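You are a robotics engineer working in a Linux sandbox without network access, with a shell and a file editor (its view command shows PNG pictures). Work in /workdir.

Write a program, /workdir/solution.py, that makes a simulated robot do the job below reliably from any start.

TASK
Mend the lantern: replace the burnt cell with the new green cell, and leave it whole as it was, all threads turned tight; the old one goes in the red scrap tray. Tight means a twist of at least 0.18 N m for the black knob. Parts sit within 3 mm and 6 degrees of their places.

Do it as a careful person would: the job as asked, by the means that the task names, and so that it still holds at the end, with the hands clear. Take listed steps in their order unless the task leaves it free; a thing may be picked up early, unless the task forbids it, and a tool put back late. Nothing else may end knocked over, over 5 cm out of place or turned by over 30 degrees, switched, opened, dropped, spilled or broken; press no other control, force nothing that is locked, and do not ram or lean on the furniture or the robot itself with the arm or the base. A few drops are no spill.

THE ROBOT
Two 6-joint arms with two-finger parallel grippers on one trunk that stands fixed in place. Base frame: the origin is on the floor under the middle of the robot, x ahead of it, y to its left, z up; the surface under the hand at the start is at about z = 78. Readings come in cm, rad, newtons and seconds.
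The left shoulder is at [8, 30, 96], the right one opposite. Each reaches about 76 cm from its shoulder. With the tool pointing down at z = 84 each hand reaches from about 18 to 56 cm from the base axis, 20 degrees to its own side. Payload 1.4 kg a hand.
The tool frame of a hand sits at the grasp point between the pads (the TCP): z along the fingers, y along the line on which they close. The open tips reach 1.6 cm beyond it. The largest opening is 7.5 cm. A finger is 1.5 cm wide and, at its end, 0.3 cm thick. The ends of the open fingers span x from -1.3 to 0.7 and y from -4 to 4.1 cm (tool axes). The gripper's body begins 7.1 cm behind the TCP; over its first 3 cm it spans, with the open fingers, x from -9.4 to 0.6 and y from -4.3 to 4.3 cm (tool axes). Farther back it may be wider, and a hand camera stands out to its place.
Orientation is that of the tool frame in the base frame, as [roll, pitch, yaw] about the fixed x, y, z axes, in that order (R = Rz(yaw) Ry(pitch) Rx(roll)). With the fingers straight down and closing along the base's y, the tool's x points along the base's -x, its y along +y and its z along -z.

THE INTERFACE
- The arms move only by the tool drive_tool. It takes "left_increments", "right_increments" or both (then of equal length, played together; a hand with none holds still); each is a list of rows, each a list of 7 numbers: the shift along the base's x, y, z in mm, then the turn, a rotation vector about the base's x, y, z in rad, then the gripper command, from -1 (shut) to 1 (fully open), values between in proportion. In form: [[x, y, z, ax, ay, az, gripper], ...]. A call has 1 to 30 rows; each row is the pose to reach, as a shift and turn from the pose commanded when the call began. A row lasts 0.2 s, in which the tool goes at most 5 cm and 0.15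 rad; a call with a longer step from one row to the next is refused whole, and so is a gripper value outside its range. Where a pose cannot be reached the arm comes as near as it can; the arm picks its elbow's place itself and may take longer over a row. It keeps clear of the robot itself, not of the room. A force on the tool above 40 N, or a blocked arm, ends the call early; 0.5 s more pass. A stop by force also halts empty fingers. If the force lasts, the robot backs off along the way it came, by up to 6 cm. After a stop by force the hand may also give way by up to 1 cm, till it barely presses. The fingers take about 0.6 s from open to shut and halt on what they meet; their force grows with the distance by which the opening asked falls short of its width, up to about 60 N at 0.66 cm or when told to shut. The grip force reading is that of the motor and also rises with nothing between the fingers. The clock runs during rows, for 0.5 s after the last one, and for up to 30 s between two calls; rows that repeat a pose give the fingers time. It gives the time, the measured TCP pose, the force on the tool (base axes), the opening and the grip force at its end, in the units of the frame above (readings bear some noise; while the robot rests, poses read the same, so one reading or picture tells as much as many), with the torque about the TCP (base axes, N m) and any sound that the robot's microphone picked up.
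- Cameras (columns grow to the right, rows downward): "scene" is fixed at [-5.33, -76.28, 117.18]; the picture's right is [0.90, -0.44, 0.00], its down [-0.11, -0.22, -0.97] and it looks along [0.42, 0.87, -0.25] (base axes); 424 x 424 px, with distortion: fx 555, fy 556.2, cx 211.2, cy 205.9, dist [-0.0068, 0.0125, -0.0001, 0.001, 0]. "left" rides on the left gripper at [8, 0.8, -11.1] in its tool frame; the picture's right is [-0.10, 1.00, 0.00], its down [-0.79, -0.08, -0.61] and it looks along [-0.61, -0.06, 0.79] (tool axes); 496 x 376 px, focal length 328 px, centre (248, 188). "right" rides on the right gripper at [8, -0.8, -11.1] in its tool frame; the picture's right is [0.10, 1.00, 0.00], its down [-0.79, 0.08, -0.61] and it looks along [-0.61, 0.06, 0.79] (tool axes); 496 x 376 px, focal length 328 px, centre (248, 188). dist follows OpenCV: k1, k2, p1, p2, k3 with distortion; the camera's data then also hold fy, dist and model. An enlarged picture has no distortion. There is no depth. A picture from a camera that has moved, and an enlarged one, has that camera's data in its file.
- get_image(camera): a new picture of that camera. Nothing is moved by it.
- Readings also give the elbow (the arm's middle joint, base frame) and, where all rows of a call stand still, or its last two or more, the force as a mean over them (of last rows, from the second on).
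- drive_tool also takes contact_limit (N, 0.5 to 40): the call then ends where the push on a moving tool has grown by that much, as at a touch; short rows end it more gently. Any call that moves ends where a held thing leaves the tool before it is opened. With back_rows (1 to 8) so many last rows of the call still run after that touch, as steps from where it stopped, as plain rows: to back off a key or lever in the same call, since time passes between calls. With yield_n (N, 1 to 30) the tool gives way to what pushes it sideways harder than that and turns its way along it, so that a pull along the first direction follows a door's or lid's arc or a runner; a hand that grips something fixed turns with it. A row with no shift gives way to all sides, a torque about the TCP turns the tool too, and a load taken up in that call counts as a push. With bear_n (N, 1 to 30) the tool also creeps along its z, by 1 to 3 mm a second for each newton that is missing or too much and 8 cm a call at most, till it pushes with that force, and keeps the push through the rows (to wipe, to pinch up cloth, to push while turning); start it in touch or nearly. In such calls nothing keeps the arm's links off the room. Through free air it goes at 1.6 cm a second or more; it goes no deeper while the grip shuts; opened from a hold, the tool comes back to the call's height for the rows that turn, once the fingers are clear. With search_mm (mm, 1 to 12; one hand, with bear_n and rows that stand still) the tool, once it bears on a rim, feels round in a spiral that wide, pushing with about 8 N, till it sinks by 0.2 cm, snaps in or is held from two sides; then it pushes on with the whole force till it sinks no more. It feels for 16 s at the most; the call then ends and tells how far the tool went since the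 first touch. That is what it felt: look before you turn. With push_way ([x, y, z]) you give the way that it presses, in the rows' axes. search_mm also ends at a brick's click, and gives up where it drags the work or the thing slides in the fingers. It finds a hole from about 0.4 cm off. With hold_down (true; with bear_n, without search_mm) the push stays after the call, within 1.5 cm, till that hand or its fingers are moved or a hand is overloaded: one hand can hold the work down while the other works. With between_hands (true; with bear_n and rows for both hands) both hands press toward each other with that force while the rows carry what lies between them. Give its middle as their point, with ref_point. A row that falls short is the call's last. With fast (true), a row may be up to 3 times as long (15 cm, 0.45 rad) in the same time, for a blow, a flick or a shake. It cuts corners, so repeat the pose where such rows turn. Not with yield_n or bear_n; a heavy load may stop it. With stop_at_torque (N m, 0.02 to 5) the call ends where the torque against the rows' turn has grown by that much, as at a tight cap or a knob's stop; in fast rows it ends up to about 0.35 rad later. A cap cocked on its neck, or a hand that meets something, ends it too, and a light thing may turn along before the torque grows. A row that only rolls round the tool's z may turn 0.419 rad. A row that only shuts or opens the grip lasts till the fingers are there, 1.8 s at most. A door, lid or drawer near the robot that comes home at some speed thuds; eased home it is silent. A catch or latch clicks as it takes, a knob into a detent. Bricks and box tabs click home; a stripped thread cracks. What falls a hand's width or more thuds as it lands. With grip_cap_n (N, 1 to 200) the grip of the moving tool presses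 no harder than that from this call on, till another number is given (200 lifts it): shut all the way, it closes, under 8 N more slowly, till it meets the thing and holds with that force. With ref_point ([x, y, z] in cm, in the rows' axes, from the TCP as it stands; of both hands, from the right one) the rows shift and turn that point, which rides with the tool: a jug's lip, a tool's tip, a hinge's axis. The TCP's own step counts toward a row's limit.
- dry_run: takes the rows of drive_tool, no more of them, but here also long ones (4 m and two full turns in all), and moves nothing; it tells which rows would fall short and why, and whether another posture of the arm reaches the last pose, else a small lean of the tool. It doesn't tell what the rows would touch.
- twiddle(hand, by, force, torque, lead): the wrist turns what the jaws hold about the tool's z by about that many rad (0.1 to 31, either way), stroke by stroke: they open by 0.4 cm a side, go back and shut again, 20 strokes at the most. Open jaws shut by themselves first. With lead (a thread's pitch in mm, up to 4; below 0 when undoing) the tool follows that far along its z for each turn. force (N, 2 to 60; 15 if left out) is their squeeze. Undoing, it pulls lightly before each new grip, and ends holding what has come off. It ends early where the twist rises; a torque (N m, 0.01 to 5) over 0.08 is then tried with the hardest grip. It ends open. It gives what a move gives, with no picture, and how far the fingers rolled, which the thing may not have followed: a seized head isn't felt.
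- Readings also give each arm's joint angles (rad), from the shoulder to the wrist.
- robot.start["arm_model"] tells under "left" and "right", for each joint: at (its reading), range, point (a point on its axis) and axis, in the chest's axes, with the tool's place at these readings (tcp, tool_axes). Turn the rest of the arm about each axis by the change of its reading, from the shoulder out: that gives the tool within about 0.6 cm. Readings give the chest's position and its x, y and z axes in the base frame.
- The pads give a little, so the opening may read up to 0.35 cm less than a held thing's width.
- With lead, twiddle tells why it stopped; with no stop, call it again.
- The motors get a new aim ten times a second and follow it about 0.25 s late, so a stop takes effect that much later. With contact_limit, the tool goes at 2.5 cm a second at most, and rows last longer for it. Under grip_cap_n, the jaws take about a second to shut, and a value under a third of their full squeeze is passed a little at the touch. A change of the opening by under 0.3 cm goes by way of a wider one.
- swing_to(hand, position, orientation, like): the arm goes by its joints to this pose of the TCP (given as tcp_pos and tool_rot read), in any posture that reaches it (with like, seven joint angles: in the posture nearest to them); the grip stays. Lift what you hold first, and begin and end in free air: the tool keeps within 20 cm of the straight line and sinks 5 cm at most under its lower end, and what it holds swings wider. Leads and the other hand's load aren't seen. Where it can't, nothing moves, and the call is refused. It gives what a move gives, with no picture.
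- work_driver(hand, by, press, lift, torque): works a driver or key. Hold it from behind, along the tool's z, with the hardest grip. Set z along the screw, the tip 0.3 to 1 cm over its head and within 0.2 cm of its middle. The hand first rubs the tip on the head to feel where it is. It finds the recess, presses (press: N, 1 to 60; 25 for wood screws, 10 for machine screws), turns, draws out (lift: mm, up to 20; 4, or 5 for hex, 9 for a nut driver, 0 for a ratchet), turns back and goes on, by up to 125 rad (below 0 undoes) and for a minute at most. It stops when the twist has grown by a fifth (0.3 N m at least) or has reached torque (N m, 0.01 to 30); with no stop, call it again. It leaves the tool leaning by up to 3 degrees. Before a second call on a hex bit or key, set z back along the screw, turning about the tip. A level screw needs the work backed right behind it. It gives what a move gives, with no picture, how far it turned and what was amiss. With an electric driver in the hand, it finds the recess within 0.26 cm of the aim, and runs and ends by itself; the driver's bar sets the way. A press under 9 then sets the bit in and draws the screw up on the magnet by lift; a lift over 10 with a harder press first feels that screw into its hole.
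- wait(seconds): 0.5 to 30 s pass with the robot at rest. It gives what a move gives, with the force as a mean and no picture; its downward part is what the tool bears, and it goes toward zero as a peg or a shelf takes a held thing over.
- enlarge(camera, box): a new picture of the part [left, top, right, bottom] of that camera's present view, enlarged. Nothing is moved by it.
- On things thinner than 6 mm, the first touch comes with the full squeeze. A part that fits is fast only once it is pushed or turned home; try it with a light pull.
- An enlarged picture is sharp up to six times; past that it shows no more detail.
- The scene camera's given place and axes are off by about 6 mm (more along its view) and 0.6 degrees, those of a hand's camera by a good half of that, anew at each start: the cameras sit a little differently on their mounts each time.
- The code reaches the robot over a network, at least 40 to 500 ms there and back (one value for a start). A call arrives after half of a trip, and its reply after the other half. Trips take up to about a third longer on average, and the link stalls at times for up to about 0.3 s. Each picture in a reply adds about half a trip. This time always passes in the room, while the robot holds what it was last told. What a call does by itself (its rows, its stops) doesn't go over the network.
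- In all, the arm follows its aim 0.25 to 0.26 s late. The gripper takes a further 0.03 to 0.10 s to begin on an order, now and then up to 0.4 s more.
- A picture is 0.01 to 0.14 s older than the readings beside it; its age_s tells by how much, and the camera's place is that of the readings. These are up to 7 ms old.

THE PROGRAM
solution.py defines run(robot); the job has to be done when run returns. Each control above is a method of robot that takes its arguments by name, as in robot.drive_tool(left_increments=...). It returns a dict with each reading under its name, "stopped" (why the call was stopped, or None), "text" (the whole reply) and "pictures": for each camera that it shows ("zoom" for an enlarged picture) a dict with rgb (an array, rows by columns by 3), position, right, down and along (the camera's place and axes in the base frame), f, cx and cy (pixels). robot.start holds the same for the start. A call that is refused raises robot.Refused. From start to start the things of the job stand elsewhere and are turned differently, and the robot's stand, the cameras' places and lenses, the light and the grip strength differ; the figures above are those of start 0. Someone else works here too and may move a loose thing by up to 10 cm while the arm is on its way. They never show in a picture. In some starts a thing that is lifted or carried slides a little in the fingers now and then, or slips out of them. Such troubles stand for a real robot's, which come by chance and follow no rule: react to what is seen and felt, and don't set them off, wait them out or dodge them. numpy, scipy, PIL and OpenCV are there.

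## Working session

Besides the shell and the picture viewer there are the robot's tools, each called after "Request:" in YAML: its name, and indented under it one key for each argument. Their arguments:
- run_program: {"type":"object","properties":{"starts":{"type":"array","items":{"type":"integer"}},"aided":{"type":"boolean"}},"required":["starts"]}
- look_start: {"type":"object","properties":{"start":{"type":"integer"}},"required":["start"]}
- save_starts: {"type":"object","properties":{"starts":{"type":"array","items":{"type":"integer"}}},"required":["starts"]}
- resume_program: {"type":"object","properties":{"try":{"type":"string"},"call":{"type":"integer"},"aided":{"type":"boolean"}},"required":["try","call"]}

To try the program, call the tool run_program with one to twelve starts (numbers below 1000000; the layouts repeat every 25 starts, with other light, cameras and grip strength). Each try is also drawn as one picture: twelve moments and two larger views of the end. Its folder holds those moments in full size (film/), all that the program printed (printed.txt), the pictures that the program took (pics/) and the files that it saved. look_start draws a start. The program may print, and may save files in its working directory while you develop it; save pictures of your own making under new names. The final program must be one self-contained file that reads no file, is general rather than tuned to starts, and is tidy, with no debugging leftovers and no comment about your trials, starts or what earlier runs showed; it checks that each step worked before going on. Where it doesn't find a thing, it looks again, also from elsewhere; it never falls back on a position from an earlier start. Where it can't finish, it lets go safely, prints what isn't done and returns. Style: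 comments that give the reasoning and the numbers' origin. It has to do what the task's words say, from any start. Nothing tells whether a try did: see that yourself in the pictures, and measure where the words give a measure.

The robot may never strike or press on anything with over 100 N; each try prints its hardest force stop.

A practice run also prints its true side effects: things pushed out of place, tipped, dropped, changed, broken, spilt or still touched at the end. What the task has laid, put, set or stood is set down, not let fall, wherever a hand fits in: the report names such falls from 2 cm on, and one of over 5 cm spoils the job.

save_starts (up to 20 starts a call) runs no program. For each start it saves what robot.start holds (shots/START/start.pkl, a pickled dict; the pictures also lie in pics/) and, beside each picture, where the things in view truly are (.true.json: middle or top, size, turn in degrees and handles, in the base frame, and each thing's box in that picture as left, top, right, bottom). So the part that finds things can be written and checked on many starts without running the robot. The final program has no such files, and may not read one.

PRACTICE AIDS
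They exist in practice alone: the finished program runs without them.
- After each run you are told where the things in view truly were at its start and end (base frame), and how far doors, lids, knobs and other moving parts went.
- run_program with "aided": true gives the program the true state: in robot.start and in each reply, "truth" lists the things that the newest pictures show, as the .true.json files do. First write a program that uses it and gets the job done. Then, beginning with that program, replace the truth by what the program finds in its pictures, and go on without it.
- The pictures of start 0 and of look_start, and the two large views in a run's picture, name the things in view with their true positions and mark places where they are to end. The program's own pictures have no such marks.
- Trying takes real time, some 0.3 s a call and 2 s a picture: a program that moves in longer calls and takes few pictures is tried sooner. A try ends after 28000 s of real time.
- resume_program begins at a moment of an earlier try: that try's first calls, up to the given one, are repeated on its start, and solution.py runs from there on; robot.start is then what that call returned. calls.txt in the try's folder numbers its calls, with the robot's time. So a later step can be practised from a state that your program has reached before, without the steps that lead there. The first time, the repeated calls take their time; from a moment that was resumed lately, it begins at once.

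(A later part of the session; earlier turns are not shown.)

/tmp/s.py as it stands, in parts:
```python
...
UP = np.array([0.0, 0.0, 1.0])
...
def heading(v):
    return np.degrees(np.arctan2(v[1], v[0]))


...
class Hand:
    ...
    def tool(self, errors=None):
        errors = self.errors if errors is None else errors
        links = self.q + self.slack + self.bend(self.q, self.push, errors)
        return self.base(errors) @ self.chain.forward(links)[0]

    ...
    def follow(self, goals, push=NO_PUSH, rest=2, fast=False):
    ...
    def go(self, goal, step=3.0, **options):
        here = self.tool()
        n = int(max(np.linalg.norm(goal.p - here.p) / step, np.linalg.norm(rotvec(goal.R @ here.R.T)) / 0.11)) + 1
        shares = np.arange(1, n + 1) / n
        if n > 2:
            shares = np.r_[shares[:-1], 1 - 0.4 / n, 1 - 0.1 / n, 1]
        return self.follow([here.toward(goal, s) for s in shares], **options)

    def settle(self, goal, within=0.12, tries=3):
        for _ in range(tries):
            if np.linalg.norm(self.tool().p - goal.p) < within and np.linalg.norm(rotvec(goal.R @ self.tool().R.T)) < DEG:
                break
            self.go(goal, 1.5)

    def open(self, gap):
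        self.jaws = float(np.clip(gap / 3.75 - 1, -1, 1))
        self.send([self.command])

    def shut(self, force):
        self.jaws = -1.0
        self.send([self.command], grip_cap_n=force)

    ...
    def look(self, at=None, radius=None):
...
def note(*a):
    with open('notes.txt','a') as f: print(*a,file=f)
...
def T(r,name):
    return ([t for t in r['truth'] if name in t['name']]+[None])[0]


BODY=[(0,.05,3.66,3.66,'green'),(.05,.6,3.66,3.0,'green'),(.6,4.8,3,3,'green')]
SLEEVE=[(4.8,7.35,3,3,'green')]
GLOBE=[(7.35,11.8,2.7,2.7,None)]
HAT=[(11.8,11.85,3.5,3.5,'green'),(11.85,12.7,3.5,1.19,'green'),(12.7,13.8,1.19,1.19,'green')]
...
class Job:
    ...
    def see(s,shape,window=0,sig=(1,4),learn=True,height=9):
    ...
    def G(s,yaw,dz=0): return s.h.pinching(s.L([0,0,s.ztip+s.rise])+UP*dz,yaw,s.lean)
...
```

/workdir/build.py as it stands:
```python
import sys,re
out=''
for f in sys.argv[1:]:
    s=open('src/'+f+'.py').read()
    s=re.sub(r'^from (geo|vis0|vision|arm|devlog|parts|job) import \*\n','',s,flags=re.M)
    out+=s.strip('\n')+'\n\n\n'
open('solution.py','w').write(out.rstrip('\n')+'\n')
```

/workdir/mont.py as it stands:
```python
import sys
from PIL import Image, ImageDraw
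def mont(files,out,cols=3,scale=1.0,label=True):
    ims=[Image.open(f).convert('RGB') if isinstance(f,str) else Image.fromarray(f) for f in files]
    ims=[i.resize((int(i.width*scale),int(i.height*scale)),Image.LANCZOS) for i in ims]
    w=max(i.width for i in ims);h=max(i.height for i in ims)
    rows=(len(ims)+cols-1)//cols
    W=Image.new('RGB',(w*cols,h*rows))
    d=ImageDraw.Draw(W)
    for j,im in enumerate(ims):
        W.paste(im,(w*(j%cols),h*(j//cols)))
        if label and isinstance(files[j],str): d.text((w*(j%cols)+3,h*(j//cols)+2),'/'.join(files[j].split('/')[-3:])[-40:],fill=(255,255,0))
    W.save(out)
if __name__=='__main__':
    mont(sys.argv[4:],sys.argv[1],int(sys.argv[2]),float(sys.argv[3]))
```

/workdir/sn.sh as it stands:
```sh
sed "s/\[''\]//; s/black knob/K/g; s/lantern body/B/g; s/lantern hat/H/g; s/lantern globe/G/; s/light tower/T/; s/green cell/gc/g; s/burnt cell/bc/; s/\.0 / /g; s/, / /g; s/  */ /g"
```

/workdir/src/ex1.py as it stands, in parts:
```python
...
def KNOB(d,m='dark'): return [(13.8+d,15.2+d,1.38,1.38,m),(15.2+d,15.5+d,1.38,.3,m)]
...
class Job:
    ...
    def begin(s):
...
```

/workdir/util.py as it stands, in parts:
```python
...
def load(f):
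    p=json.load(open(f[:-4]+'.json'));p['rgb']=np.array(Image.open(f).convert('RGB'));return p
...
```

```bash
cd /workdir && python3 -c "
import pickle,numpy as np
np.set_printoptions(precision=2,suppress=True,linewidth=200)
R=pickle.load(open(f'runs/014_start3/rec.pkl','rb'))
d=np.array([1,1,-1,1,1,1.]);J=[0,1,3,4,5,6]
for k in list(range(1,22))+list(range(58,len(R))):
    print(R[k][0].ljust(4),R[k][3],round((R[k][1]-R[1][1])[0]*1e3),((R[k][2]-R[1][2])*1e3*d).round(0),((R[k][4]-R[1][4])[J]*1e3*d).round(1),(R[k][5]-R[1][5])*10)
print(R[5][4].tolist(),R[5][5].tolist())
"; sed -n 8,10p runs/014_start3/calls.txt | cut -c1-400
```

```text
up   9.1 0 [ 0.  0. -0.  0.  0.  0.] [ 0.  0. -0.  0.  0.  0.] [0. 0. 0.]
+    10.1 1 [-0. -0. -0. -0. -0. -0.] [ 0.  0. -0.  0.  1.  1.] [0.  0.1 0. ]
+    11.0 2 [ 5.  9. 11.  7.  4.  3.] [ 5. 10. 13.  9.  5.  3.] [ 0.4 -1.6 -0.2]
+    11.9 3 [ 4. 10. 14. 13.  5.  3.] [ 5. 10. 14. 13.  5.  3.] [-0.1 -1.1 -0.2]
+    13.1 4 [ 5. 11. 15. 13.  5.  3.] [ 5. 10. 14. 13.  5.  3.] [ 0.  -1.2 -0.1]
+    14.1 5 [ 5. 11. 15. 13.  5.  4.] [ 5. 10. 14. 13.  5.  3.] [ 0.  -1.4 -0.1]
+    15.0 6 [ 6. 12. 17. 14.  5.  5.] [ 7. 10. 16. 13.  7.  5.] [ 0.1 -1.9 -0.1]
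+    15.9 7 [ 8. 12. 18. 14.  6.  5.] [ 8. 12. 16. 13.  7.  6.] [-0.2 -2.7  0.1]
+    16.9 8 [ 9. 13. 19. 15.  7.  7.] [10. 12. 16. 13.  7.  6.] [-0.1 -2.9  0.1]
+    17.8 9 [10. 13. 18. 14.  7.  8.] [10. 12. 16. 13.  8.  8.] [-0.2 -3.2  0. ]
+    18.7 10 [11. 14. 19. 14.  7.  9.] [12. 12. 18. 13.  8.  8.] [-0.1 -3.5 -0.1]
+    19.7 11 [11. 14. 19. 14.  8.  9.] [12. 14. 18. 13.  8.  8.] [-0.1 -3.8 -0.2]
+    20.6 12 [16. 24. 31. 25. 14. 17.] [15. 22. 30. 25. 13. 17.] [-0.1 -4.8 -0.8]
+    21.5 13 [18. 24. 32. 26. 16. 18.] [17. 22. 30. 25. 15. 17.] [-0.3 -5.3 -0.7]
+    22.5 14 [20. 22. 28. 22. 17. 19.] [19. 22. 32. 25. 15. 17.] [-0.8 -5.9 -0.7]
-    23.4 12 [20. 22. 29. 23. 16. 18.] [19. 24. 32. 25. 15. 17.] [-0.7 -5.9 -0.6]
-    24.4 10 [19. 22. 29. 23. 16. 18.] [19. 24. 32. 25. 15. 17.] [-0.6 -5.8 -0.6]
-    25.3 8 [19. 22. 29. 23. 16. 18.] [19. 24. 32. 25. 15. 17.] [-0.6 -5.7 -0.6]
-    26.2 6 [17. 24. 30. 23. 16. 17.] [17. 24. 32. 25. 15. 17.] [ 0.  -5.2 -0.6]
-    27.1 4 [14. 22. 31. 25. 13. 16.] [15. 22. 32. 25. 15. 17.] [ 0.  -4.3 -0.2]
-    28.1 2 [13. 22. 31. 25. 14. 17.] [14. 22. 32. 25. 13. 17.] [ 0.1 -4.  -0.2]
st   76.3 5 [10.  1.  3.  4.  8.  6.] [10.  2.  4.  4.  8.  6.] [-1.3 -2.4  0.2]
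st   77.2 8 [12. 15. 16.  9. 10.  6.] [12. 15. 16. 11. 10.  6.] [ 0.5 -3.7 -1.3]
st   78.2 11 [17. 16. 17. 14. 18. 15.] [17. 15. 16. 14. 17. 13.] [-0.8 -4.5 -1.4]
st   79.1 16 [23. 16. 19. 16. 21. 21.] [22. 15. 18. 14. 20. 20.] [-1.6 -6.4 -1.1]
st   80.0 21 [28. 21. 24. 25. 25. 25.] [28. 21. 25. 25. 24. 24.] [-2.6 -7.3 -1.8]
st   81.0 26 [32. 26. 27. 28. 30. 32.] [33. 24. 27. 27. 29. 33.] [-2.9 -8.4 -2.6]
rest 82.7 26 [34. 27. 28. 28. 33. 34.] [35. 26. 27. 27. 33. 34.] [-2.9 -8.7 -3. ]
rest 84.4 26 [34. 27. 28. 27. 33. 34.] [35. 26. 28. 27. 33. 34.] [-2.8 -8.8 -2.8]
rest 86.2 26 [34. 27. 29. 28. 33. 34.] [35. 28. 28. 27. 33. 34.] [-2.7 -8.9 -2.7]
[0.391, 0.183, 0.0, 1.435, 1.044, 1.585, 0.0] [41.93, 15.45, 103.47]
8 13.1 s drive_tool
9 14.1 s drive_tool
10 15.0 s drive_tool
```

```bash
cd /workdir && for s in 0 5; do echo == $s; grep -n "" runs/013_start$s/notes.txt | sed -n '18,62p' | sh sn.sh | grep -v "err.*gap 5\.[0-9]" | sed 's/pre.*post//; s/err.* e \[/e[/; s/| K/K/' | cut -c1-190 | head -24; done; cat runs/013_start0/printed.txt | tail -3
```

```text
== 0
18:see 0.91 261 0.32  [39.99 14.53 93.51] [ 0.25 -0.01] H [43.5 15.0 91.4] -90 0 K [43.5 15.0 93.4] -90 0 | B [43.5 15.0 86.2] -90 0
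19: mv t 24.4 at [39.67 14.62 93.99] e[ -7. 22. 13. -13. -9. 9.] F [-0.25 -0.55 2.17] [0.08 0.06 -0.03] gap 7.49 
20:see 0.9 311 0.33  [39.98 14.48 93.45] [ 0.18 -0.01] H [43.5 15.0 91.4] -90 0 K [43.5 15.0 93.4] -90 0 | B [43.5 15.0 86.2] -90 0
21: mv t 28.9 at [40.27 14.96 94.01] e[ -4. 22. -22. 12. 10. -14.] F [-5.86 2.05 -2.21] [-0.06 0.0 0.04] gap 7.49 
22:see 0.99 250 0.28  [40. 14.34 93.43] [0.28 0.22] H [43.5 15.0 91.4] -90 0 K [43.5 15.0 93.4] -90 0 | B [43.5 15.0 86.2] -90 0
23: mv t 30.2 at [40.21 14.47 93.99] e[ 2. 21. -19. 12. -13. -14.] F [-5.36 2.64 -1.97] [0.04 -0.01 0.07] gap 7.49 
24: mv t 31.4 at [40.29 14.43 94.06] e[ -9. -17. 23. -16. -14. -11.] F [2.54 -1.31 1.48] [0.06 0.03 0.05] gap 7.49 
25: mv t 34.2 at [40.25 14.28 93.66] e[-10. 117. 74. 82. -6. 28.] F [-1.86 0.05 20.07] [0.03 -0.1 -0.09] gap 2.65 
26: mv t 42.9 at [40.14 13.94 93.79] e[ 9. 110. 55. 66. -13. 6.] F [-1.8 2.3 18.4] [-0.22 -0.2 -0.14] gap 2.65 
27: mv t 44.1 at [40.06 14.23 94.06] e[ 9. -24. -1. -36. 8. 8.] F [2.5 -0.1 -1.2] [-0.08 0.15 0.02] gap 2.65 
29:see 0.96 221 0.28  [39.95 14.37 93.41] [0.19 0.07] H [43.4 15.0 91.4] -89 0 K [43.4 15.0 93.5] 111 0 | B [43.4 15.0 86.2] -89 0
31: mv t 62.1 at [39.66 14.06 93.83] e[ 6. 47. 2. 23. -10. 11.] F [-4.9 3.8 3.4] [-0.08 -0.18 -0.09] gap 2.69 
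32: mv t 63.1 at [39.74 14.13 94.03] e[ 8. -25. -7. -34. 9. 10.] F [2.1 -1.0 -1.0] [0.0 0.06 -0.02] gap 2.69 
34:see 0.91 223 0.39  [39.54 14.3 93.44] [0. 0.02] H [43.0 15.0 91.4] -81 0 K [43.0 15.0 93.5] -48 0 | B [43.0 15.0 86.2] -81 0
37: mv t 82.7 at [39.03 13.92 93.84] e[ 4. 45. 2. 21. -2. 15.] F [-3.6 3.9 3.9] [-0.06 -0.14 -0.06] gap 2.69 
38: mv t 83.7 at [39.13 14. 94.02] e[ 5. -28. -7. -33. 16. 12.] F [2.9 -1.2 -1.3] [-0.03 0.13 -0.07] gap 2.69 
40:see 0.96 225 0.36  [38.77 14.42 93.43] [ 0.12 -0.12] H [42.2 15.0 91.4] -65 0 K [42.2 15.1 93.6] 151 0 | B [42.2 15.1 86.2] -65 0
43: mv t 103.1 at [38.23 14.26 94.02] e[ 5. 48. 5. 15. -15. 10.] F [-3.9 4.2 4.2] [-0.07 -0.16 -0.11] gap 2.73 
44: mv t 104.1 at [38.24 14.4 94.19] e[ -6. -23. -10. -35. 7. 10.] F [-0.9 -0.3 -1.9] [-0.05 0.08 -0.04] gap 2.73 
46:see 0.97 229 0.35  [38.13 14.48 93.47] [0.22 0.03] H [41.6 15.1 91.4] -50 0 K [41.5 15.2 93.6] -8 0 | B [41.5 15.2 86.2] -50 0
48: mv t 122.4 at [37.79 14.31 94.04] e[ 7. 50. 2. 25. -16. 13.] F [-3.1 3.6 4.6] [-0.09 0.0 -0.08] gap 2.69 
49: mv t 123.2 at [37.89 14.33 94.06] e[ 7. 16. -10. -23. -17. 12.] F [-2.6 2.2 0.4] [0.05 0.01 -0.01] gap 2.69 
51:see 0.96 223 0.36  [37.84 14.55 93.41] [ 0.47 -0.16] H [41.3 15.2 91.4] -45 0 K [41.3 15.2 93.7] -168 0 | B [41.3 15.2 86.2] -45 0
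54: mv t 142.4 at [37.41 14.42 93.94] e[ 6. 38. 5. 16. -12. 14.] F [-4.6 3.4 4.1] [-0.05 -0.15 -0.09] gap 2.73 
== 5
18:see 0.79 215 0.37  [46.77 4.87 93.43] [0.04 0.05] H [48.5 5.0 91.4] -90 0 K [48.5 5.0 93.4] -90 0
19: mv t 26.8 at [46.12 5.21 93.83] e[ 6. 19. 17. -16. -12. 10.] F [0.42 0.17 2.19] [0.15 0.01 0.0] gap 7.51 
20:see 0.79 282 0.43  [46.77 4.85 93.37] [0.06 0.02] H [48.5 5.0 91.4] -90 0 K [48.5 5.0 93.4] -90 0
21: mv t 30.7 at [46.96 5.74 94.01] e[ -6. 30. -29. 21. -22. -14.] F [-8.29 2.44 -2.55] [0.03 -0.04 0.05] gap 7.51 
22:see 0.86 210 0.37  [47.01 4.81 93.46] [0.53 0.39] H [48.5 5.0 91.4] -90 0 K [48.5 5.0 93.4] -90 0
23: mv t 32.5 at [47.12 5.62 94.05] e[ -5. 24. -20. 11. -17. -7.] F [-8.14 2.77 -2.41] [0.04 -0.06 0.05] gap 7.51 
24: mv t 33.8 at [47.1 5.53 93.37] e[ 6. 21. 0. -3. -13. 11.] F [1.02 0.19 1.74] [0.06 0.0 -0.01] gap 7.51 
25: mv t 36.8 at [47.25 5.17 93.53] e[ -8. 127. 52. 89. 110. -7.] F [-5.06 1.02 17.03] [-0.35 -0.07 0.11] gap 2.67 
26: mv t 42.9 at [46.56 4.09 93.53] e[ 8. 121. 69. 78. -64. -6.] F [-2.3 4.3 18.0] [-0.34 -0.15 -0.08] gap 2.67 
27: mv t 44.2 at [46.33 4.4 93.45] e[ 8. -30. 10. -16. 14. -20.] F [-1.0 0.6 -2.2] [-0.1 0.04 0.06] gap 2.67 
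29:see 0.86 198 0.47  [47.06 4.85 93.42] [0.72 0.06] H [48.5 5.1 91.4] -87 0 K [48.5 5.1 93.5] 50 0
30: mv t 57.9 at [46.44 4.36 94.11] e[ 4. 63. -6. 45. -17. 22.] F [-4.9 6.2 4.4] [0.04 0.16 -0.08] gap 2.73 
31: mv t 58.8 at [46.33 4.43 94.02] e[ -9. 21. -18. 7. 9. 15.] F [-6.9 4.4 -2.7] [-0.01 0.11 -0.05] gap 2.7 
33:see 0.85 202 0.4  [47.07 4.92 93.54] [0.39 0.12] H [48.5 5.1 91.4] -87 0 K [48.5 5.1 93.5] -169 0
34: mv t 72.7 at [46.37 4.35 94.11] e[ 4. 63. -6. 45. -12. 23.] F [-4.6 4.9 4.1] [0.02 0.16 -0.1] gap 2.73 
35: mv t 73.8 at [46.34 4.4 94.05] e[ -8. 20. -18. 9. 14. 17.] F [-7.2 4.3 -1.9] [0.0 0.09 -0.05] gap 2.73 
37:see 0.87 200 0.38  [46.98 5.01 93.43] [0.22 0.09] H [48.4 5.1 91.4] -86 0 K [48.5 5.2 93.5] -29 0
40: mv t 90.3 at [46.47 4.37 94.16] e[ 4. 58. 3. 35. -17. 22.] F [-4.7 5.5 5.0] [0.09 0.19 -0.1] gap 2.73 
41: mv t 91.3 at [46.33 4.48 94.16] e[ -9. -24. 20. -1. 8. 16.] F [2.8 -3.3 2.6] [0.03 0.18 -0.08] gap 2.73 
43:see 0.86 196 0.41  [47.16 5. 93.53] [0.34 0.23] H [48.6 5.2 91.4] -85 0 K [48.5 5.2 93.6] 110 0
46: mv t 107.6 at [46.55 4.42 94.35] e[ 4. 64. -1. 36. -13. 21.] F [-5.9 4.9 3.2] [0.03 0.15 -0.07] gap 2.7 
47: mv t 108.7 at [46.51 4.49 94.42] e[ -9. -20. -16. -20. 11. 18.] F [4.6 -4.9 2.2] [0.11 0.18 -0.06] gap 2.7 
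49:see 0.86 204 0.42  [47.27 4.96 93.51] [0.17 0.15] H [48.6 5.2 91.4] -85 0 K [48.5 5.2 93.6] -111 0
50: mv t 122.4 at [46.55 4.25 94.15] e[ 1. 63. 4. 33. -9. 14.] F [-6.0 5.2 4.9] [-0.01 -0.16 -0.07] gap 2.7 
1105.1851053237915
```

```bash
cd /workdir && P=runs/013_start3/pics; Q=runs/013_start5/pics; ls $Q | grep png | sed -n 30,52p | tr '\n' ' '; python3 mont.py m0.png 3 1 $P/163_left.png $P/164_zoom.png $P/173_left.png $P/193_left.png $P/194_zoom.png $P/184_left.png  $Q/255_zoom.png $Q/263_left.png $P/270_left.png
```

```text
158_left.png 165_left.png 169_left.png 177_left.png 182_left.png 189_left.png 197_left.png 198_zoom.png 199_right.png 200_zoom.png 204_left.png 207_left.png 208_zoom.png 210_left.png 211_zoom.png 214_left.png 215_zoom.png 218_left.png 221_left.png 224_left.png 225_zoom.png 226_right.png 227_zoom.png 
```

View /workdir/m0.png

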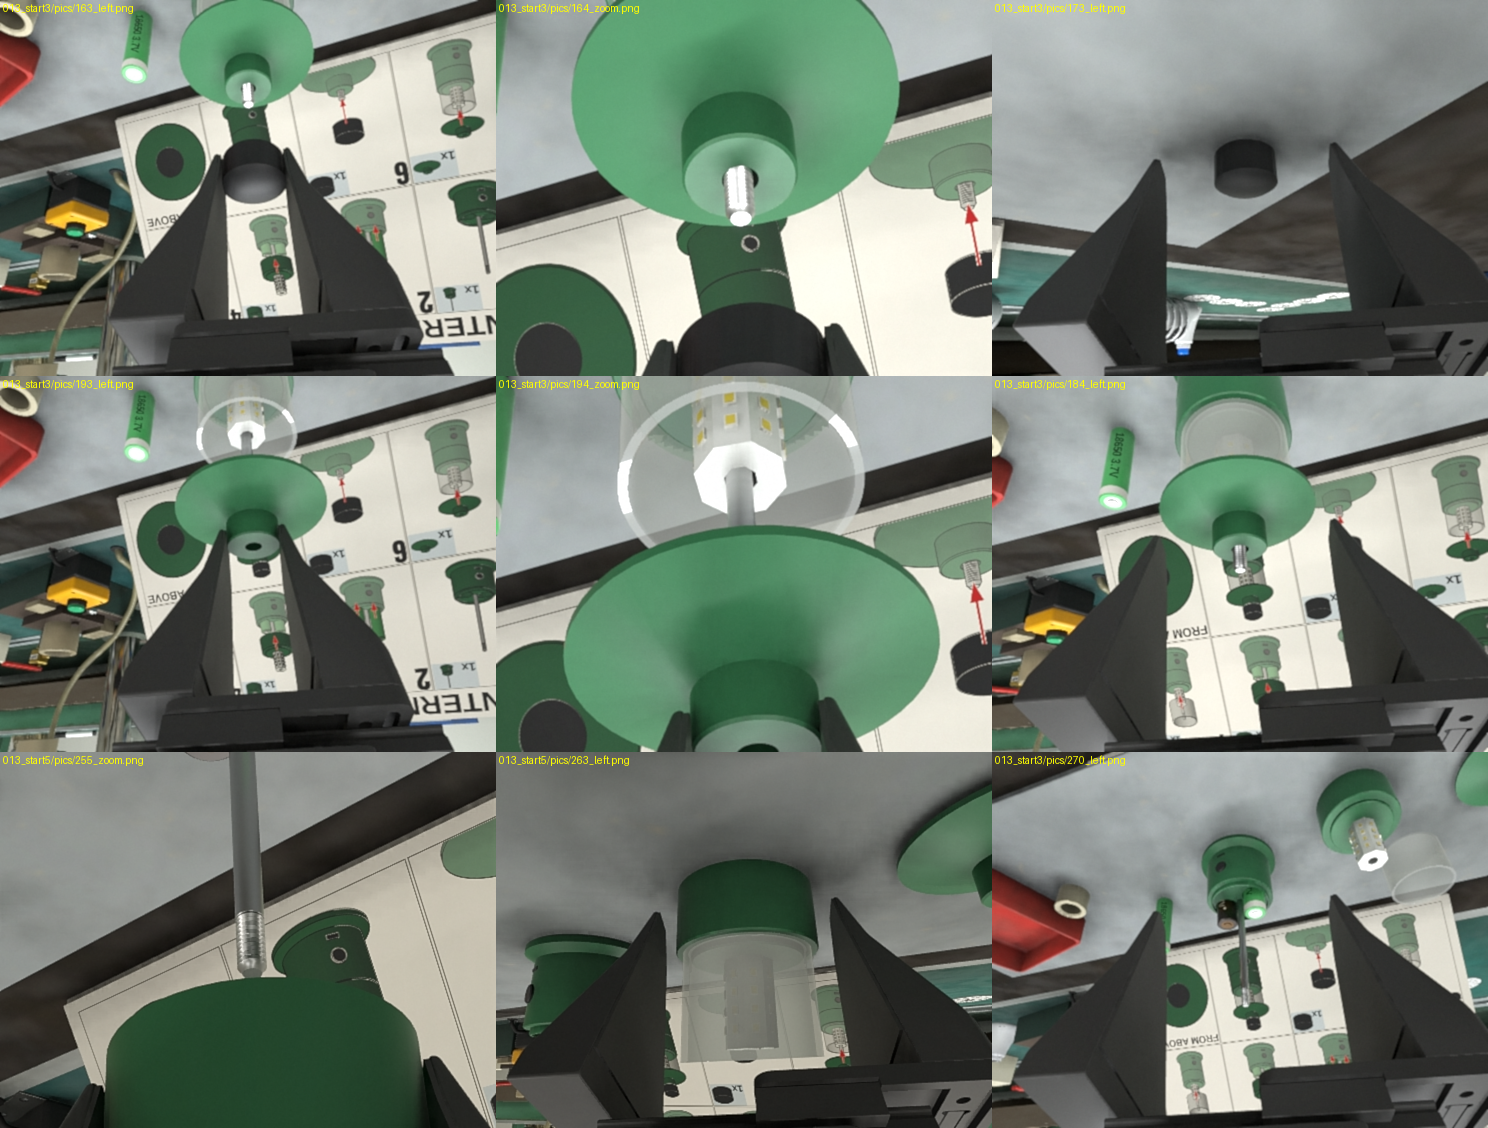

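```bash
cd /workdir && cat > src/ex3.py <<'EOF'
def run(robot):
    j=Job(robot);j.begin();h=j.h;L=T(robot.start,'lantern body')['centre'];P={15:14,20:34,10:24}[int(L[1])]
    S=BODY+SLEEVE+GLOBE+HAT+KNOB(0)
    h.go(j.G(0,4));j.see(S,20);h.go(j.G(0),1.5);j.see(S,20);h.settle(j.G(0),tries=2);h.shut(60)
    push=-UP*P;h.follow([j.G(0)],push)
    def step(y):
        h.follow([j.G(y)],push,rest=1);r=h.reply;h.look();k,b=T(h.shot,'knob'),T(h.shot,'hat')
        note('Y',y,round(heading(h.tool().R[:,1])-heading(j.G(0).R[:,1]),1),'Tz',r['left_ft_torque'][2],'Fz',r['left_wrist_force'][2],'K',k and k['yaw'],'H',b and (b['yaw'],b['centre'][:2],b['tilt']),r['stopped'] or '',[x for x in r['text'].split('\n') if 'sound' in x or 'micro' in x or 'heard' in x] or '')
    for y in list(range(0,12,2))+[15,20,30,40,30,20,15,10]+list(range(7,-21,-2))+[-25,-30,-35,-40,-30,-28]: step(y)
    h.follow([j.G(-28)]);h.open(6);h.go(j.G(-28,6))
EOF
python3 build.py geo vis0 arm devlog ex1 ex3 && python3 mock.py 0 2>&1 | tail -1
```

```text
<run_path>.Trouble: lost
```

Request:
run_program:
  starts: [0,3,13]
  aided: true

```text
start 0: the program ran to its end; ended at 71 s after 92 calls; force stops 0; side effects: none; picture: runs/015_start0/film.png
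truly, at the start (base frame, cm): green cell middle [31.6, -0.4, 82.0], turned 160.0 degrees; light tower middle [43.5, 15.0, 86.9], turned -90.0 degrees; lantern globe middle [43.5, 15.0, 88.5], turned -90.0 degrees; lantern hat middle [43.5, 15.0, 91.4], turned -90.0 degrees; black knob middle [43.5, 15.0, 93.4], turned -90.0 degrees; red scrap tray top [42.5, -13.5, 79.2], turned -90.0 degrees; lantern body middle [43.5, 15.0, 86.2], turned -90.0 degrees; grey rework board middle [42.5, 15.0, 79.5], turned -90.0 degrees; battery lead middle [42.5, -45.6, 79.0], turned to -0.0 degrees (shut 0.0, open 110.0); battery lead middle [43.4, -45.8, 79.1], turned to 0.0 degrees (shut 0.0, open 110.0); red scrap tray middle [42.5, -13.5, 80.5], turned -90.0 degrees; battery lead middle [41.9, -46.1, 78.9], turned to 0.0 degrees (shut 0.0, open 110.0); battery lead middle [43.8, -46.6, 79.3], turned to 0.0 degrees (shut 0.0, open 110.0); driver board middle [41.2, -48.2, 78.6], turned to -0.0 degrees (shut 0.0, open 170.0); battery middle [43.7, -50.4, 79.3], turned 174.0 degrees; battery middle [50.1, -48.0, 79.3], turned 3.0 degrees
truly, at the end (base frame, cm): green cell middle [31.6, -0.4, 82.0], turned 160.0 degrees; light tower middle [43.1, 15.5, 86.9], turned -116.0 degrees; lantern globe middle [43.1, 15.5, 88.5], turned -116.0 degrees; lantern hat middle [43.1, 15.5, 91.4], turned -116.0 degrees; black knob middle [43.1, 15.5, 93.4], turned -116.0 degrees; red scrap tray top [42.5, -13.5, 79.2], turned -90.0 degrees; battery lead middle [42.5, -45.6, 79.0], turned to -0.0 degrees (shut 0.0, open 110.0); battery lead middle [43.4, -45.8, 79.1], turned to 0.0 degrees (shut 0.0, open 110.0); lantern body middle [43.1, 15.5, 86.2], turned -116.0 degrees; red scrap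 tray middle [42.5, -13.5, 80.5], turned -90.0 degrees; battery lead middle [41.9, -46.1, 78.9], turned to 0.0 degrees (shut 0.0, open 110.0); battery lead middle [43.8, -46.6, 79.3], turned to 0.0 degrees (shut 0.0, open 110.0); driver board middle [41.2, -48.2, 78.6], turned to -0.0 degrees (shut 0.0, open 170.0); battery middle [33.8, -48.0, 79.3], turned -4.0 degrees; grey rework board middle [42.5, 15.0, 79.5], turned -90.0 degrees; driver board middle [35.9, -50.0, 78.6], turned to -0.0 degrees (shut 0.0, open 170.0)
truly, parts that move: battery lead turns from 0 (shut) to 110 (open) degrees: -0 at the start, -0 to -0 on the way, -0 at the end; battery lead turns from 0 (shut) to 110 (open) degrees: 0 at the start, 0 to 0 on the way, 0 at the end; battery lead turns from 0 (shut) to 110 (open) degrees: 0 at the start, 0 to 0 on the way, 0 at the end; battery lead turns from 0 (shut) to 110 (open) degrees: 0 at the start, 0 to 0 on the way, 0 at the end; driver board turns from 0 (shut) to 170 (open) degrees: -0 at the start, -0 to -0 on the way, -0 at the end; driver board turns from 0 (shut) to 170 (open) degrees: -0 at the start, -0 to -0 on the way, -0 at the end; driver board turns from 0 (shut) to 170 (open) degrees: 0 at the start, 0 to 0 on the way, 0 at the end; driver board turns from 0 (shut) to 170 (open) degrees: -0 at the start, -0 to -0 on the way, -0 at the end

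start 3: the program ran to its end; ended at 91 s after 94 calls; force stops 0; side effects: none; picture: runs/015_start3/film.png
truly, at the start (base frame, cm): green cell middle [41.2, 13.2, 82.0], turned -117.0 degrees; light tower middle [38.5, 20.0, 86.9], turned -90.0 degrees; lantern globe middle [38.5, 20.0, 88.5], turned -90.0 degrees; lantern hat middle [38.5, 20.0, 91.4], turned -90.0 degrees; black knob middle [38.5, 20.0, 93.4], turned -90.0 degrees; red scrap tray top [36.6, -4.4, 79.2], turned 15.0 degrees; lantern body middle [38.5, 20.0, 86.2], turned -90.0 degrees; battery lead middle [38.4, -40.8, 79.1], turned to 0.0 degrees (shut 0.0, open 110.0); battery lead middle [37.5, -40.6, 79.0], turned to -0.0 degrees (shut 0.0, open 110.0); grey rework board middle [37.5, 20.0, 79.5], turned -90.0 degrees; battery lead middle [38.8, -41.6, 79.3], turned to 0.0 degrees (shut 0.0, open 110.0); battery middle [45.1, -43.0, 79.3], turned 3.0 degrees; battery middle [38.7, -45.4, 79.3], turned 174.0 degrees; driver board middle [42.7, -45.2, 78.6], turned to 0.0 degrees (shut 0.0, open 170.0); battery middle [49.7, -43.0, 79.3], turned 6.0 degrees; driver board middle [52.6, -44.8, 78.6], turned to -0.0 degrees (shut 0.0, open 170.0)
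truly, at the end (base frame, cm): green cell middle [41.2, 13.2, 82.0], turned -117.0 degrees; light tower middle [38.4, 20.1, 86.9], turned -94.0 degrees; lantern globe middle [38.4, 20.1, 88.5], turned -95.0 degrees; lantern hat middle [38.4, 20.1, 91.4], turned -95.0 degrees; black knob middle [38.4, 20.1, 93.4], turned -122.0 degrees; red scrap tray top [36.6, -4.4, 79.2], turned 15.0 degrees; battery lead middle [38.4, -40.8, 79.1], turned to 0.0 degrees (shut 0.0, open 110.0); battery lead middle [37.5, -40.6, 79.0], turned to -0.0 degrees (shut 0.0, open 110.0); battery lead middle [38.8, -41.6, 79.3], turned to 0.0 degrees (shut 0.0, open 110.0); battery middle [45.1, -43.0, 79.3], turned 3.0 degrees; driver board middle [36.2, -43.2, 78.6], turned to -0.0 degrees (shut 0.0, open 170.0); battery middle [38.7, -45.4, 79.3], turned 174.0 degrees; driver board middle [42.7, -45.2, 78.6], turned to 0.0 degrees (shut 0.0, open 170.0); lantern body middle [38.4, 20.1, 86.2], turned -94.0 degrees; battery middle [49.7, -43.0, 79.3], turned 6.0 degrees; driver board middle [30.9, -45.0, 78.6], turned to -0.0 degrees (shut 0.0, open 170.0)
truly, parts that move: battery lead turns from 0 (shut) to 110 (open) degrees: 0 at the start, 0 to 0 on the way, 0 at the end; battery lead turns from 0 (shut) to 110 (open) degrees: -0 at the start, -0 to -0 on the way, -0 at the end; battery lead turns from 0 (shut) to 110 (open) degrees: 0 at the start, 0 to 0 on the way, 0 at the end; driver board turns from 0 (shut) to 170 (open) degrees: 0 at the start, 0 to 0 on the way, 0 at the end; driver board turns from 0 (shut) to 170 (open) degrees: -0 at the start, -0 to -0 on the way, -0 at the end; battery lead turns from 0 (shut) to 110 (open) degrees: 0 at the start, 0 to 0 on the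 way, 0 at the end; driver board turns from 0 (shut) to 170 (open) degrees: -0 at the start, -0 to -0 on the way, -0 at the end; driver board turns from 0 (shut) to 170 (open) degrees: -0 at the start, -0 to -0 on the way, -0 at the end

start 13: the program ran to its end; ended at 94 s after 92 calls; force stops 0; side effects: none; picture: runs/015_start13/film.png
truly, at the start (base frame, cm): green cell middle [27.0, 2.0, 82.0], turned -70.0 degrees; light tower middle [38.5, 10.0, 86.9], turned -90.0 degrees; lantern globe middle [38.5, 10.0, 88.5], turned -90.0 degrees; lantern hat middle [38.5, 10.0, 91.4], turned -90.0 degrees; black knob middle [38.5, 10.0, 93.4], turned -90.0 degrees; lantern body middle [38.5, 10.0, 86.2], turned -90.0 degrees; red scrap tray middle [43.1, -9.3, 80.5], turned 154.0 degrees; grey rework board middle [37.5, 10.0, 79.5], turned -90.0 degrees; battery middle [45.1, -53.0, 79.3], turned 3.0 degrees; green press button middle [64.6, -24.1, 85.7], slid to -0.0 (shut 0.0, open 0.5); thin nylon block middle [65.5, -32.8, 84.0], turned -78.0 degrees; battery middle [49.7, -53.0, 79.3], turned 6.0 degrees; battery middle [38.7, -55.4, 79.3], turned 174.0 degrees; battery middle [28.8, -53.0, 79.3], turned -4.0 degrees; lantern leaflet middle [62.5, 10.0, 91.3], turned -90.0 degrees; battery tray middle [41.5, -60.0, 79.1], turned -90.0 degrees
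truly, at the end (base frame, cm): green cell middle [27.0, 2.0, 82.0], turned -70.0 degrees; light tower middle [38.5, 10.1, 86.9], turned -94.0 degrees; lantern globe middle [38.5, 10.1, 88.5], turned -94.0 degrees; lantern hat middle [38.5, 10.1, 91.4], turned -94.0 degrees; black knob middle [38.5, 10.1, 93.4], turned -119.0 degrees; lantern body middle [38.5, 10.1, 86.2], turned -94.0 degrees; grey rework board middle [37.5, 10.0, 79.5], turned -90.0 degrees; red scrap tray middle [43.1, -9.3, 80.5], turned 154.0 degrees; battery middle [45.1, -53.0, 79.3], turned 3.0 degrees; green press button middle [64.6, -24.1, 85.7], slid to -0.0 (shut 0.0, open 0.5); thin nylon block middle [65.5, -32.8, 84.0], turned -78.0 degrees; battery middle [49.7, -53.0, 79.3], turned 6.0 degrees; battery middle [38.7, -55.4, 79.3], turned 174.0 degrees; battery middle [28.8, -53.0, 79.3], turned -4.0 degrees; lantern leaflet middle [62.5, 10.0, 91.3], turned -90.0 degrees; driver board middle [30.9, -55.0, 78.6], turned to -0.0 degrees (shut 0.0, open 170.0)
truly, parts that move: green press button slides from 0 (shut) to 5 (open) mm: -0 at the start, -0 to -0 on the way, -0 at the end; driver board turns from 0 (shut) to 170 (open) degrees: 0 at the start, 0 to 0 on the way, -0 at the end
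```

```bash
cd /workdir && for s in 0 13 3; do echo == $s; grep "^Y" runs/015_start$s/notes.txt | sed 's/Tz //; s/Fz //; s/\[[0-9., ]*\], //; s/[()]//g; s/\.0 / /g; s/^Y //' | cut -c1-90 > /tmp/y$s; done; paste /tmp/y0 /tmp/y13 /tmp/y3 | column -t -s$'\t'
```

```text
== 0
== 13
== 3bash: column: command not found
```

```bash
cd /workdir && paste -d'|' /tmp/y0 /tmp/y13 /tmp/y3
```

```text
0 -0.1 -0.15 10.8 K -90 H -90.0, 0  |0 0.1 0.04 16.2 K -90 H -90.0, 0  |0 -0.1 0.07 33.1 K -90 H -90.0, 0  
2 1.1 -0.18 15.3 K -88 H -89.0, 0  |2 0.8 -0.21 21.3 K -89 H -90.0, 0  |2 1 -0.25 26.1 K -89 H -90.0, 0  
4 3.1 -0.2 11.7 K -86 H -87.0, 0  |4 3 -0.23 22.1 K -87 H -90.0, 0  |4 2.9 -0.21 27.2 K -87 H -90.0, 0  
6 5.2 -0.17 14.2 K -84 H -86.0, 0  |6 5 -0.21 21 K -85 H -89.0, 0  |6 5 -0.23 26.5 K -85 H -89.0, 0  
8 7.4 -0.22 11.9 K -82 H -84.0, 0  |8 7 -0.19 22.7 K -83 H -89.0, 0  |8 7 -0.23 25.9 K -83 H -89.0, 0  
10 9.5 -0.21 16.1 K -80 H -83.0, 0  |10 9.1 -0.17 22.9 K -81 H -89.0, 0  |10 9.2 -0.18 26.8 K -81 H -89.0, 0  
15 14 -0.18 11.5 K -75 H -78.0, 0  |15 14 -0.15 23.1 K -76 H -89.0, 0  |15 14 -0.17 26.2 K -76 H -89.0, 0  
20 18.8 -0.19 10.9 K -71 H -77.0, 0  |20 19.3 -0.13 22.6 K -71 H -89.0, 0  |20 19.2 -0.14 28.4 K -71 H -89.0, 0  
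30 29 -0.21 11.8 K -60 H -76.0, 0  |30 29.1 -0.12 22.4 K -61 H -88.0, 0  |30 29.2 -0.15 29.1 K -61 H -88.0, 0  
40 39.2 -0.17 11.4 K -50 H -75.0, 0  |40 39.3 -0.12 22 K -51 H -88.0, 0  |40 39.2 -0.15 28.5 K -51 H -88.0, 0  
30 30.6 0.12 15.9 K -59 H -75.0, 0  |30 30.4 0.13 23 K -60 H -88.0, 0  |30 31.1 0.11 32.8 K -60 H -88.0, 0  
20 20.6 0.19 15 K -69 H -76.0, 0  |20 20.8 0.14 22.9 K -70 H -88.0, 0  |20 21.1 0.17 33 K -70 H -88.0, 0  
15 15.9 0.19 12.6 K -74 H -77.0, 0  |15 15.9 0.14 16.3 K -75 H -89.0, 0  |15 16 0.16 25.9 K -75 H -89.0, 0  
10 11.1 0.2 16.6 K -78 H -78.0, 0  |10 11.1 0.19 16.3 K -80 H -89.0, 0  |10 11.5 0.21 25.5 K -79 H -89.0, 0  
7 7.7 0.17 13.3 K -82 H -81.0, 0  |7 8.1 0.22 14.3 K -82 H -89.0, 0  |7 8.4 0.2 25 K -82 H -89.0, 0  
5 6.1 0.21 16.4 K -83 H -82.0, 0  |5 5.9 0.23 21.9 K -84 H -89.0, 0  |5 6.3 0.25 32.4 K -84 H -90.0, 0  
3 3.9 0.21 12 K -85 H -83.0, 0  |3 4.3 0.21 17.1 K -86 H -90.0, 0  |3 4.7 0.23 26.2 K -86 H -90.0, 0  
1 1.8 0.21 16.5 K -88 H -84.0, 0  |1 2.2 0.22 17.8 K -88 H -90.0, 0  |1 2.6 0.27 33.5 K -88 H -90.0, 0  
-1 -0 0.2 13.9 K -89 H -86.0, 0  |-1 0.2 0.26 17.9 K -90 H -91.0, 0  |-1 0.7 0.27 28 K -90 H -91.0, 0  
-3 -2.2 0.2 16 K -91 H -88.0, 1  |-3 -1.9 0.28 17 K -92 H -91.0, 0  |-3 -1.2 0.3 26.5 K -92 H -91.0, 0  
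-5 -4 0.18 13.3 K -93 H -89.0, 0  |-5 -3.6 0.28 17.4 K -94 H -91.0, 0  |-5 -3.3 0.29 26.5 K -94 H -91.0, 0  
-7 -6 0.26 16.5 K -95 H -91.0, 0  |-7 -5.7 0.3 17.1 K -96 H -92.0, 0  |-7 -5.2 0.35 26.7 K -96 H -92.0, 0  
-9 -7.9 0.23 14 K -97 H -93.0, 0  |-9 -7.6 0.31 17.3 K -98 H -92.0, 0  |-9 -7.1 0.35 26.2 K -98 H -92.0, 0  
-11 -9.6 0.24 16.6 K -99 H -93.0, 0  |-11 -9.3 0.32 22.1 K -100 H -92.0, 0  |-11 -9.1 0.37 27.5 K -100 H -92.0, 0  
-13 -11.8 0.23 12.6 K -101 H -95.0, 0  |-13 -11.5 0.33 16.5 K -102 H -93.0, 0  |-13 -10.9 0.35 26.2 K -102 H -93.0, 0  
-15 -13.8 0.23 16.8 K -103 H -97.0, 0  |-15 -13.1 0.34 17.9 K -103 H -93.0, 0  |-15 -12.9 0.38 25.6 K -103 H -93.0, 0  
-17 -15.8 0.2 14.5 K -105 H -99.0, 0  |-17 -15 0.37 18 K -105 H -94.0, 0  |-17 -15 0.4 25.1 K -106 H -94.0, 0  
-19 -17.8 0.25 15.5 K -107 H -100.0, 0  |-19 -17.1 0.37 17.7 K -107 H -95.0, 0  |-19 -16.9 0.42 26.2 K -107 H -94.0, 0  
-25 -23.5 0.2 14.5 K -112 H -106.0, 1  |-25 -22.5 0.44 22.4 K -112 H -95.0, 0  |-25 -22.3 0.5 26.9 K -113 H -95.0, 0  
-30 -28.1 0.23 13.2 K -117 H -110.0, 0  |-30 -27.5 0.53 22.5 K -116 H -96.0, 0  |-30 -27.1 0.52 25.7 K -118 H -96.0, 0  
-35 -33.4 0.21 13.8 K -122 H -115.0, 0  |-35 -31.9 0.53 23.1 K -120 H -97.0, 0  |-35 -31.6 0.57 30.2 K -122 H -97.0, 0  
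-40 -38.3 0.21 8.3 K -127 H -120.0, 0  |-40 -36.8 0.54 22.7 K -124 H -98.0, 0  |-40 -36.4 0.61 27.8 K -127 H -98.0, 0  
-30 -31.3 -0.21 16 K -120 H -119.0, 0  |-30 -33.1 -0.47 22.3 K -123 H -98.0, 0  |-30 -33.2 -0.55 33.2 K -126 H -98.0, 0  
-28 -28.6 -0.16 13.5 K -117 H -117.0, 0  |-28 -30.8 -0.49 21.8 K -122 H -97.0, 0  |-28 -30.8 -0.53 30.1 K -124 H -97.0, 0  
```

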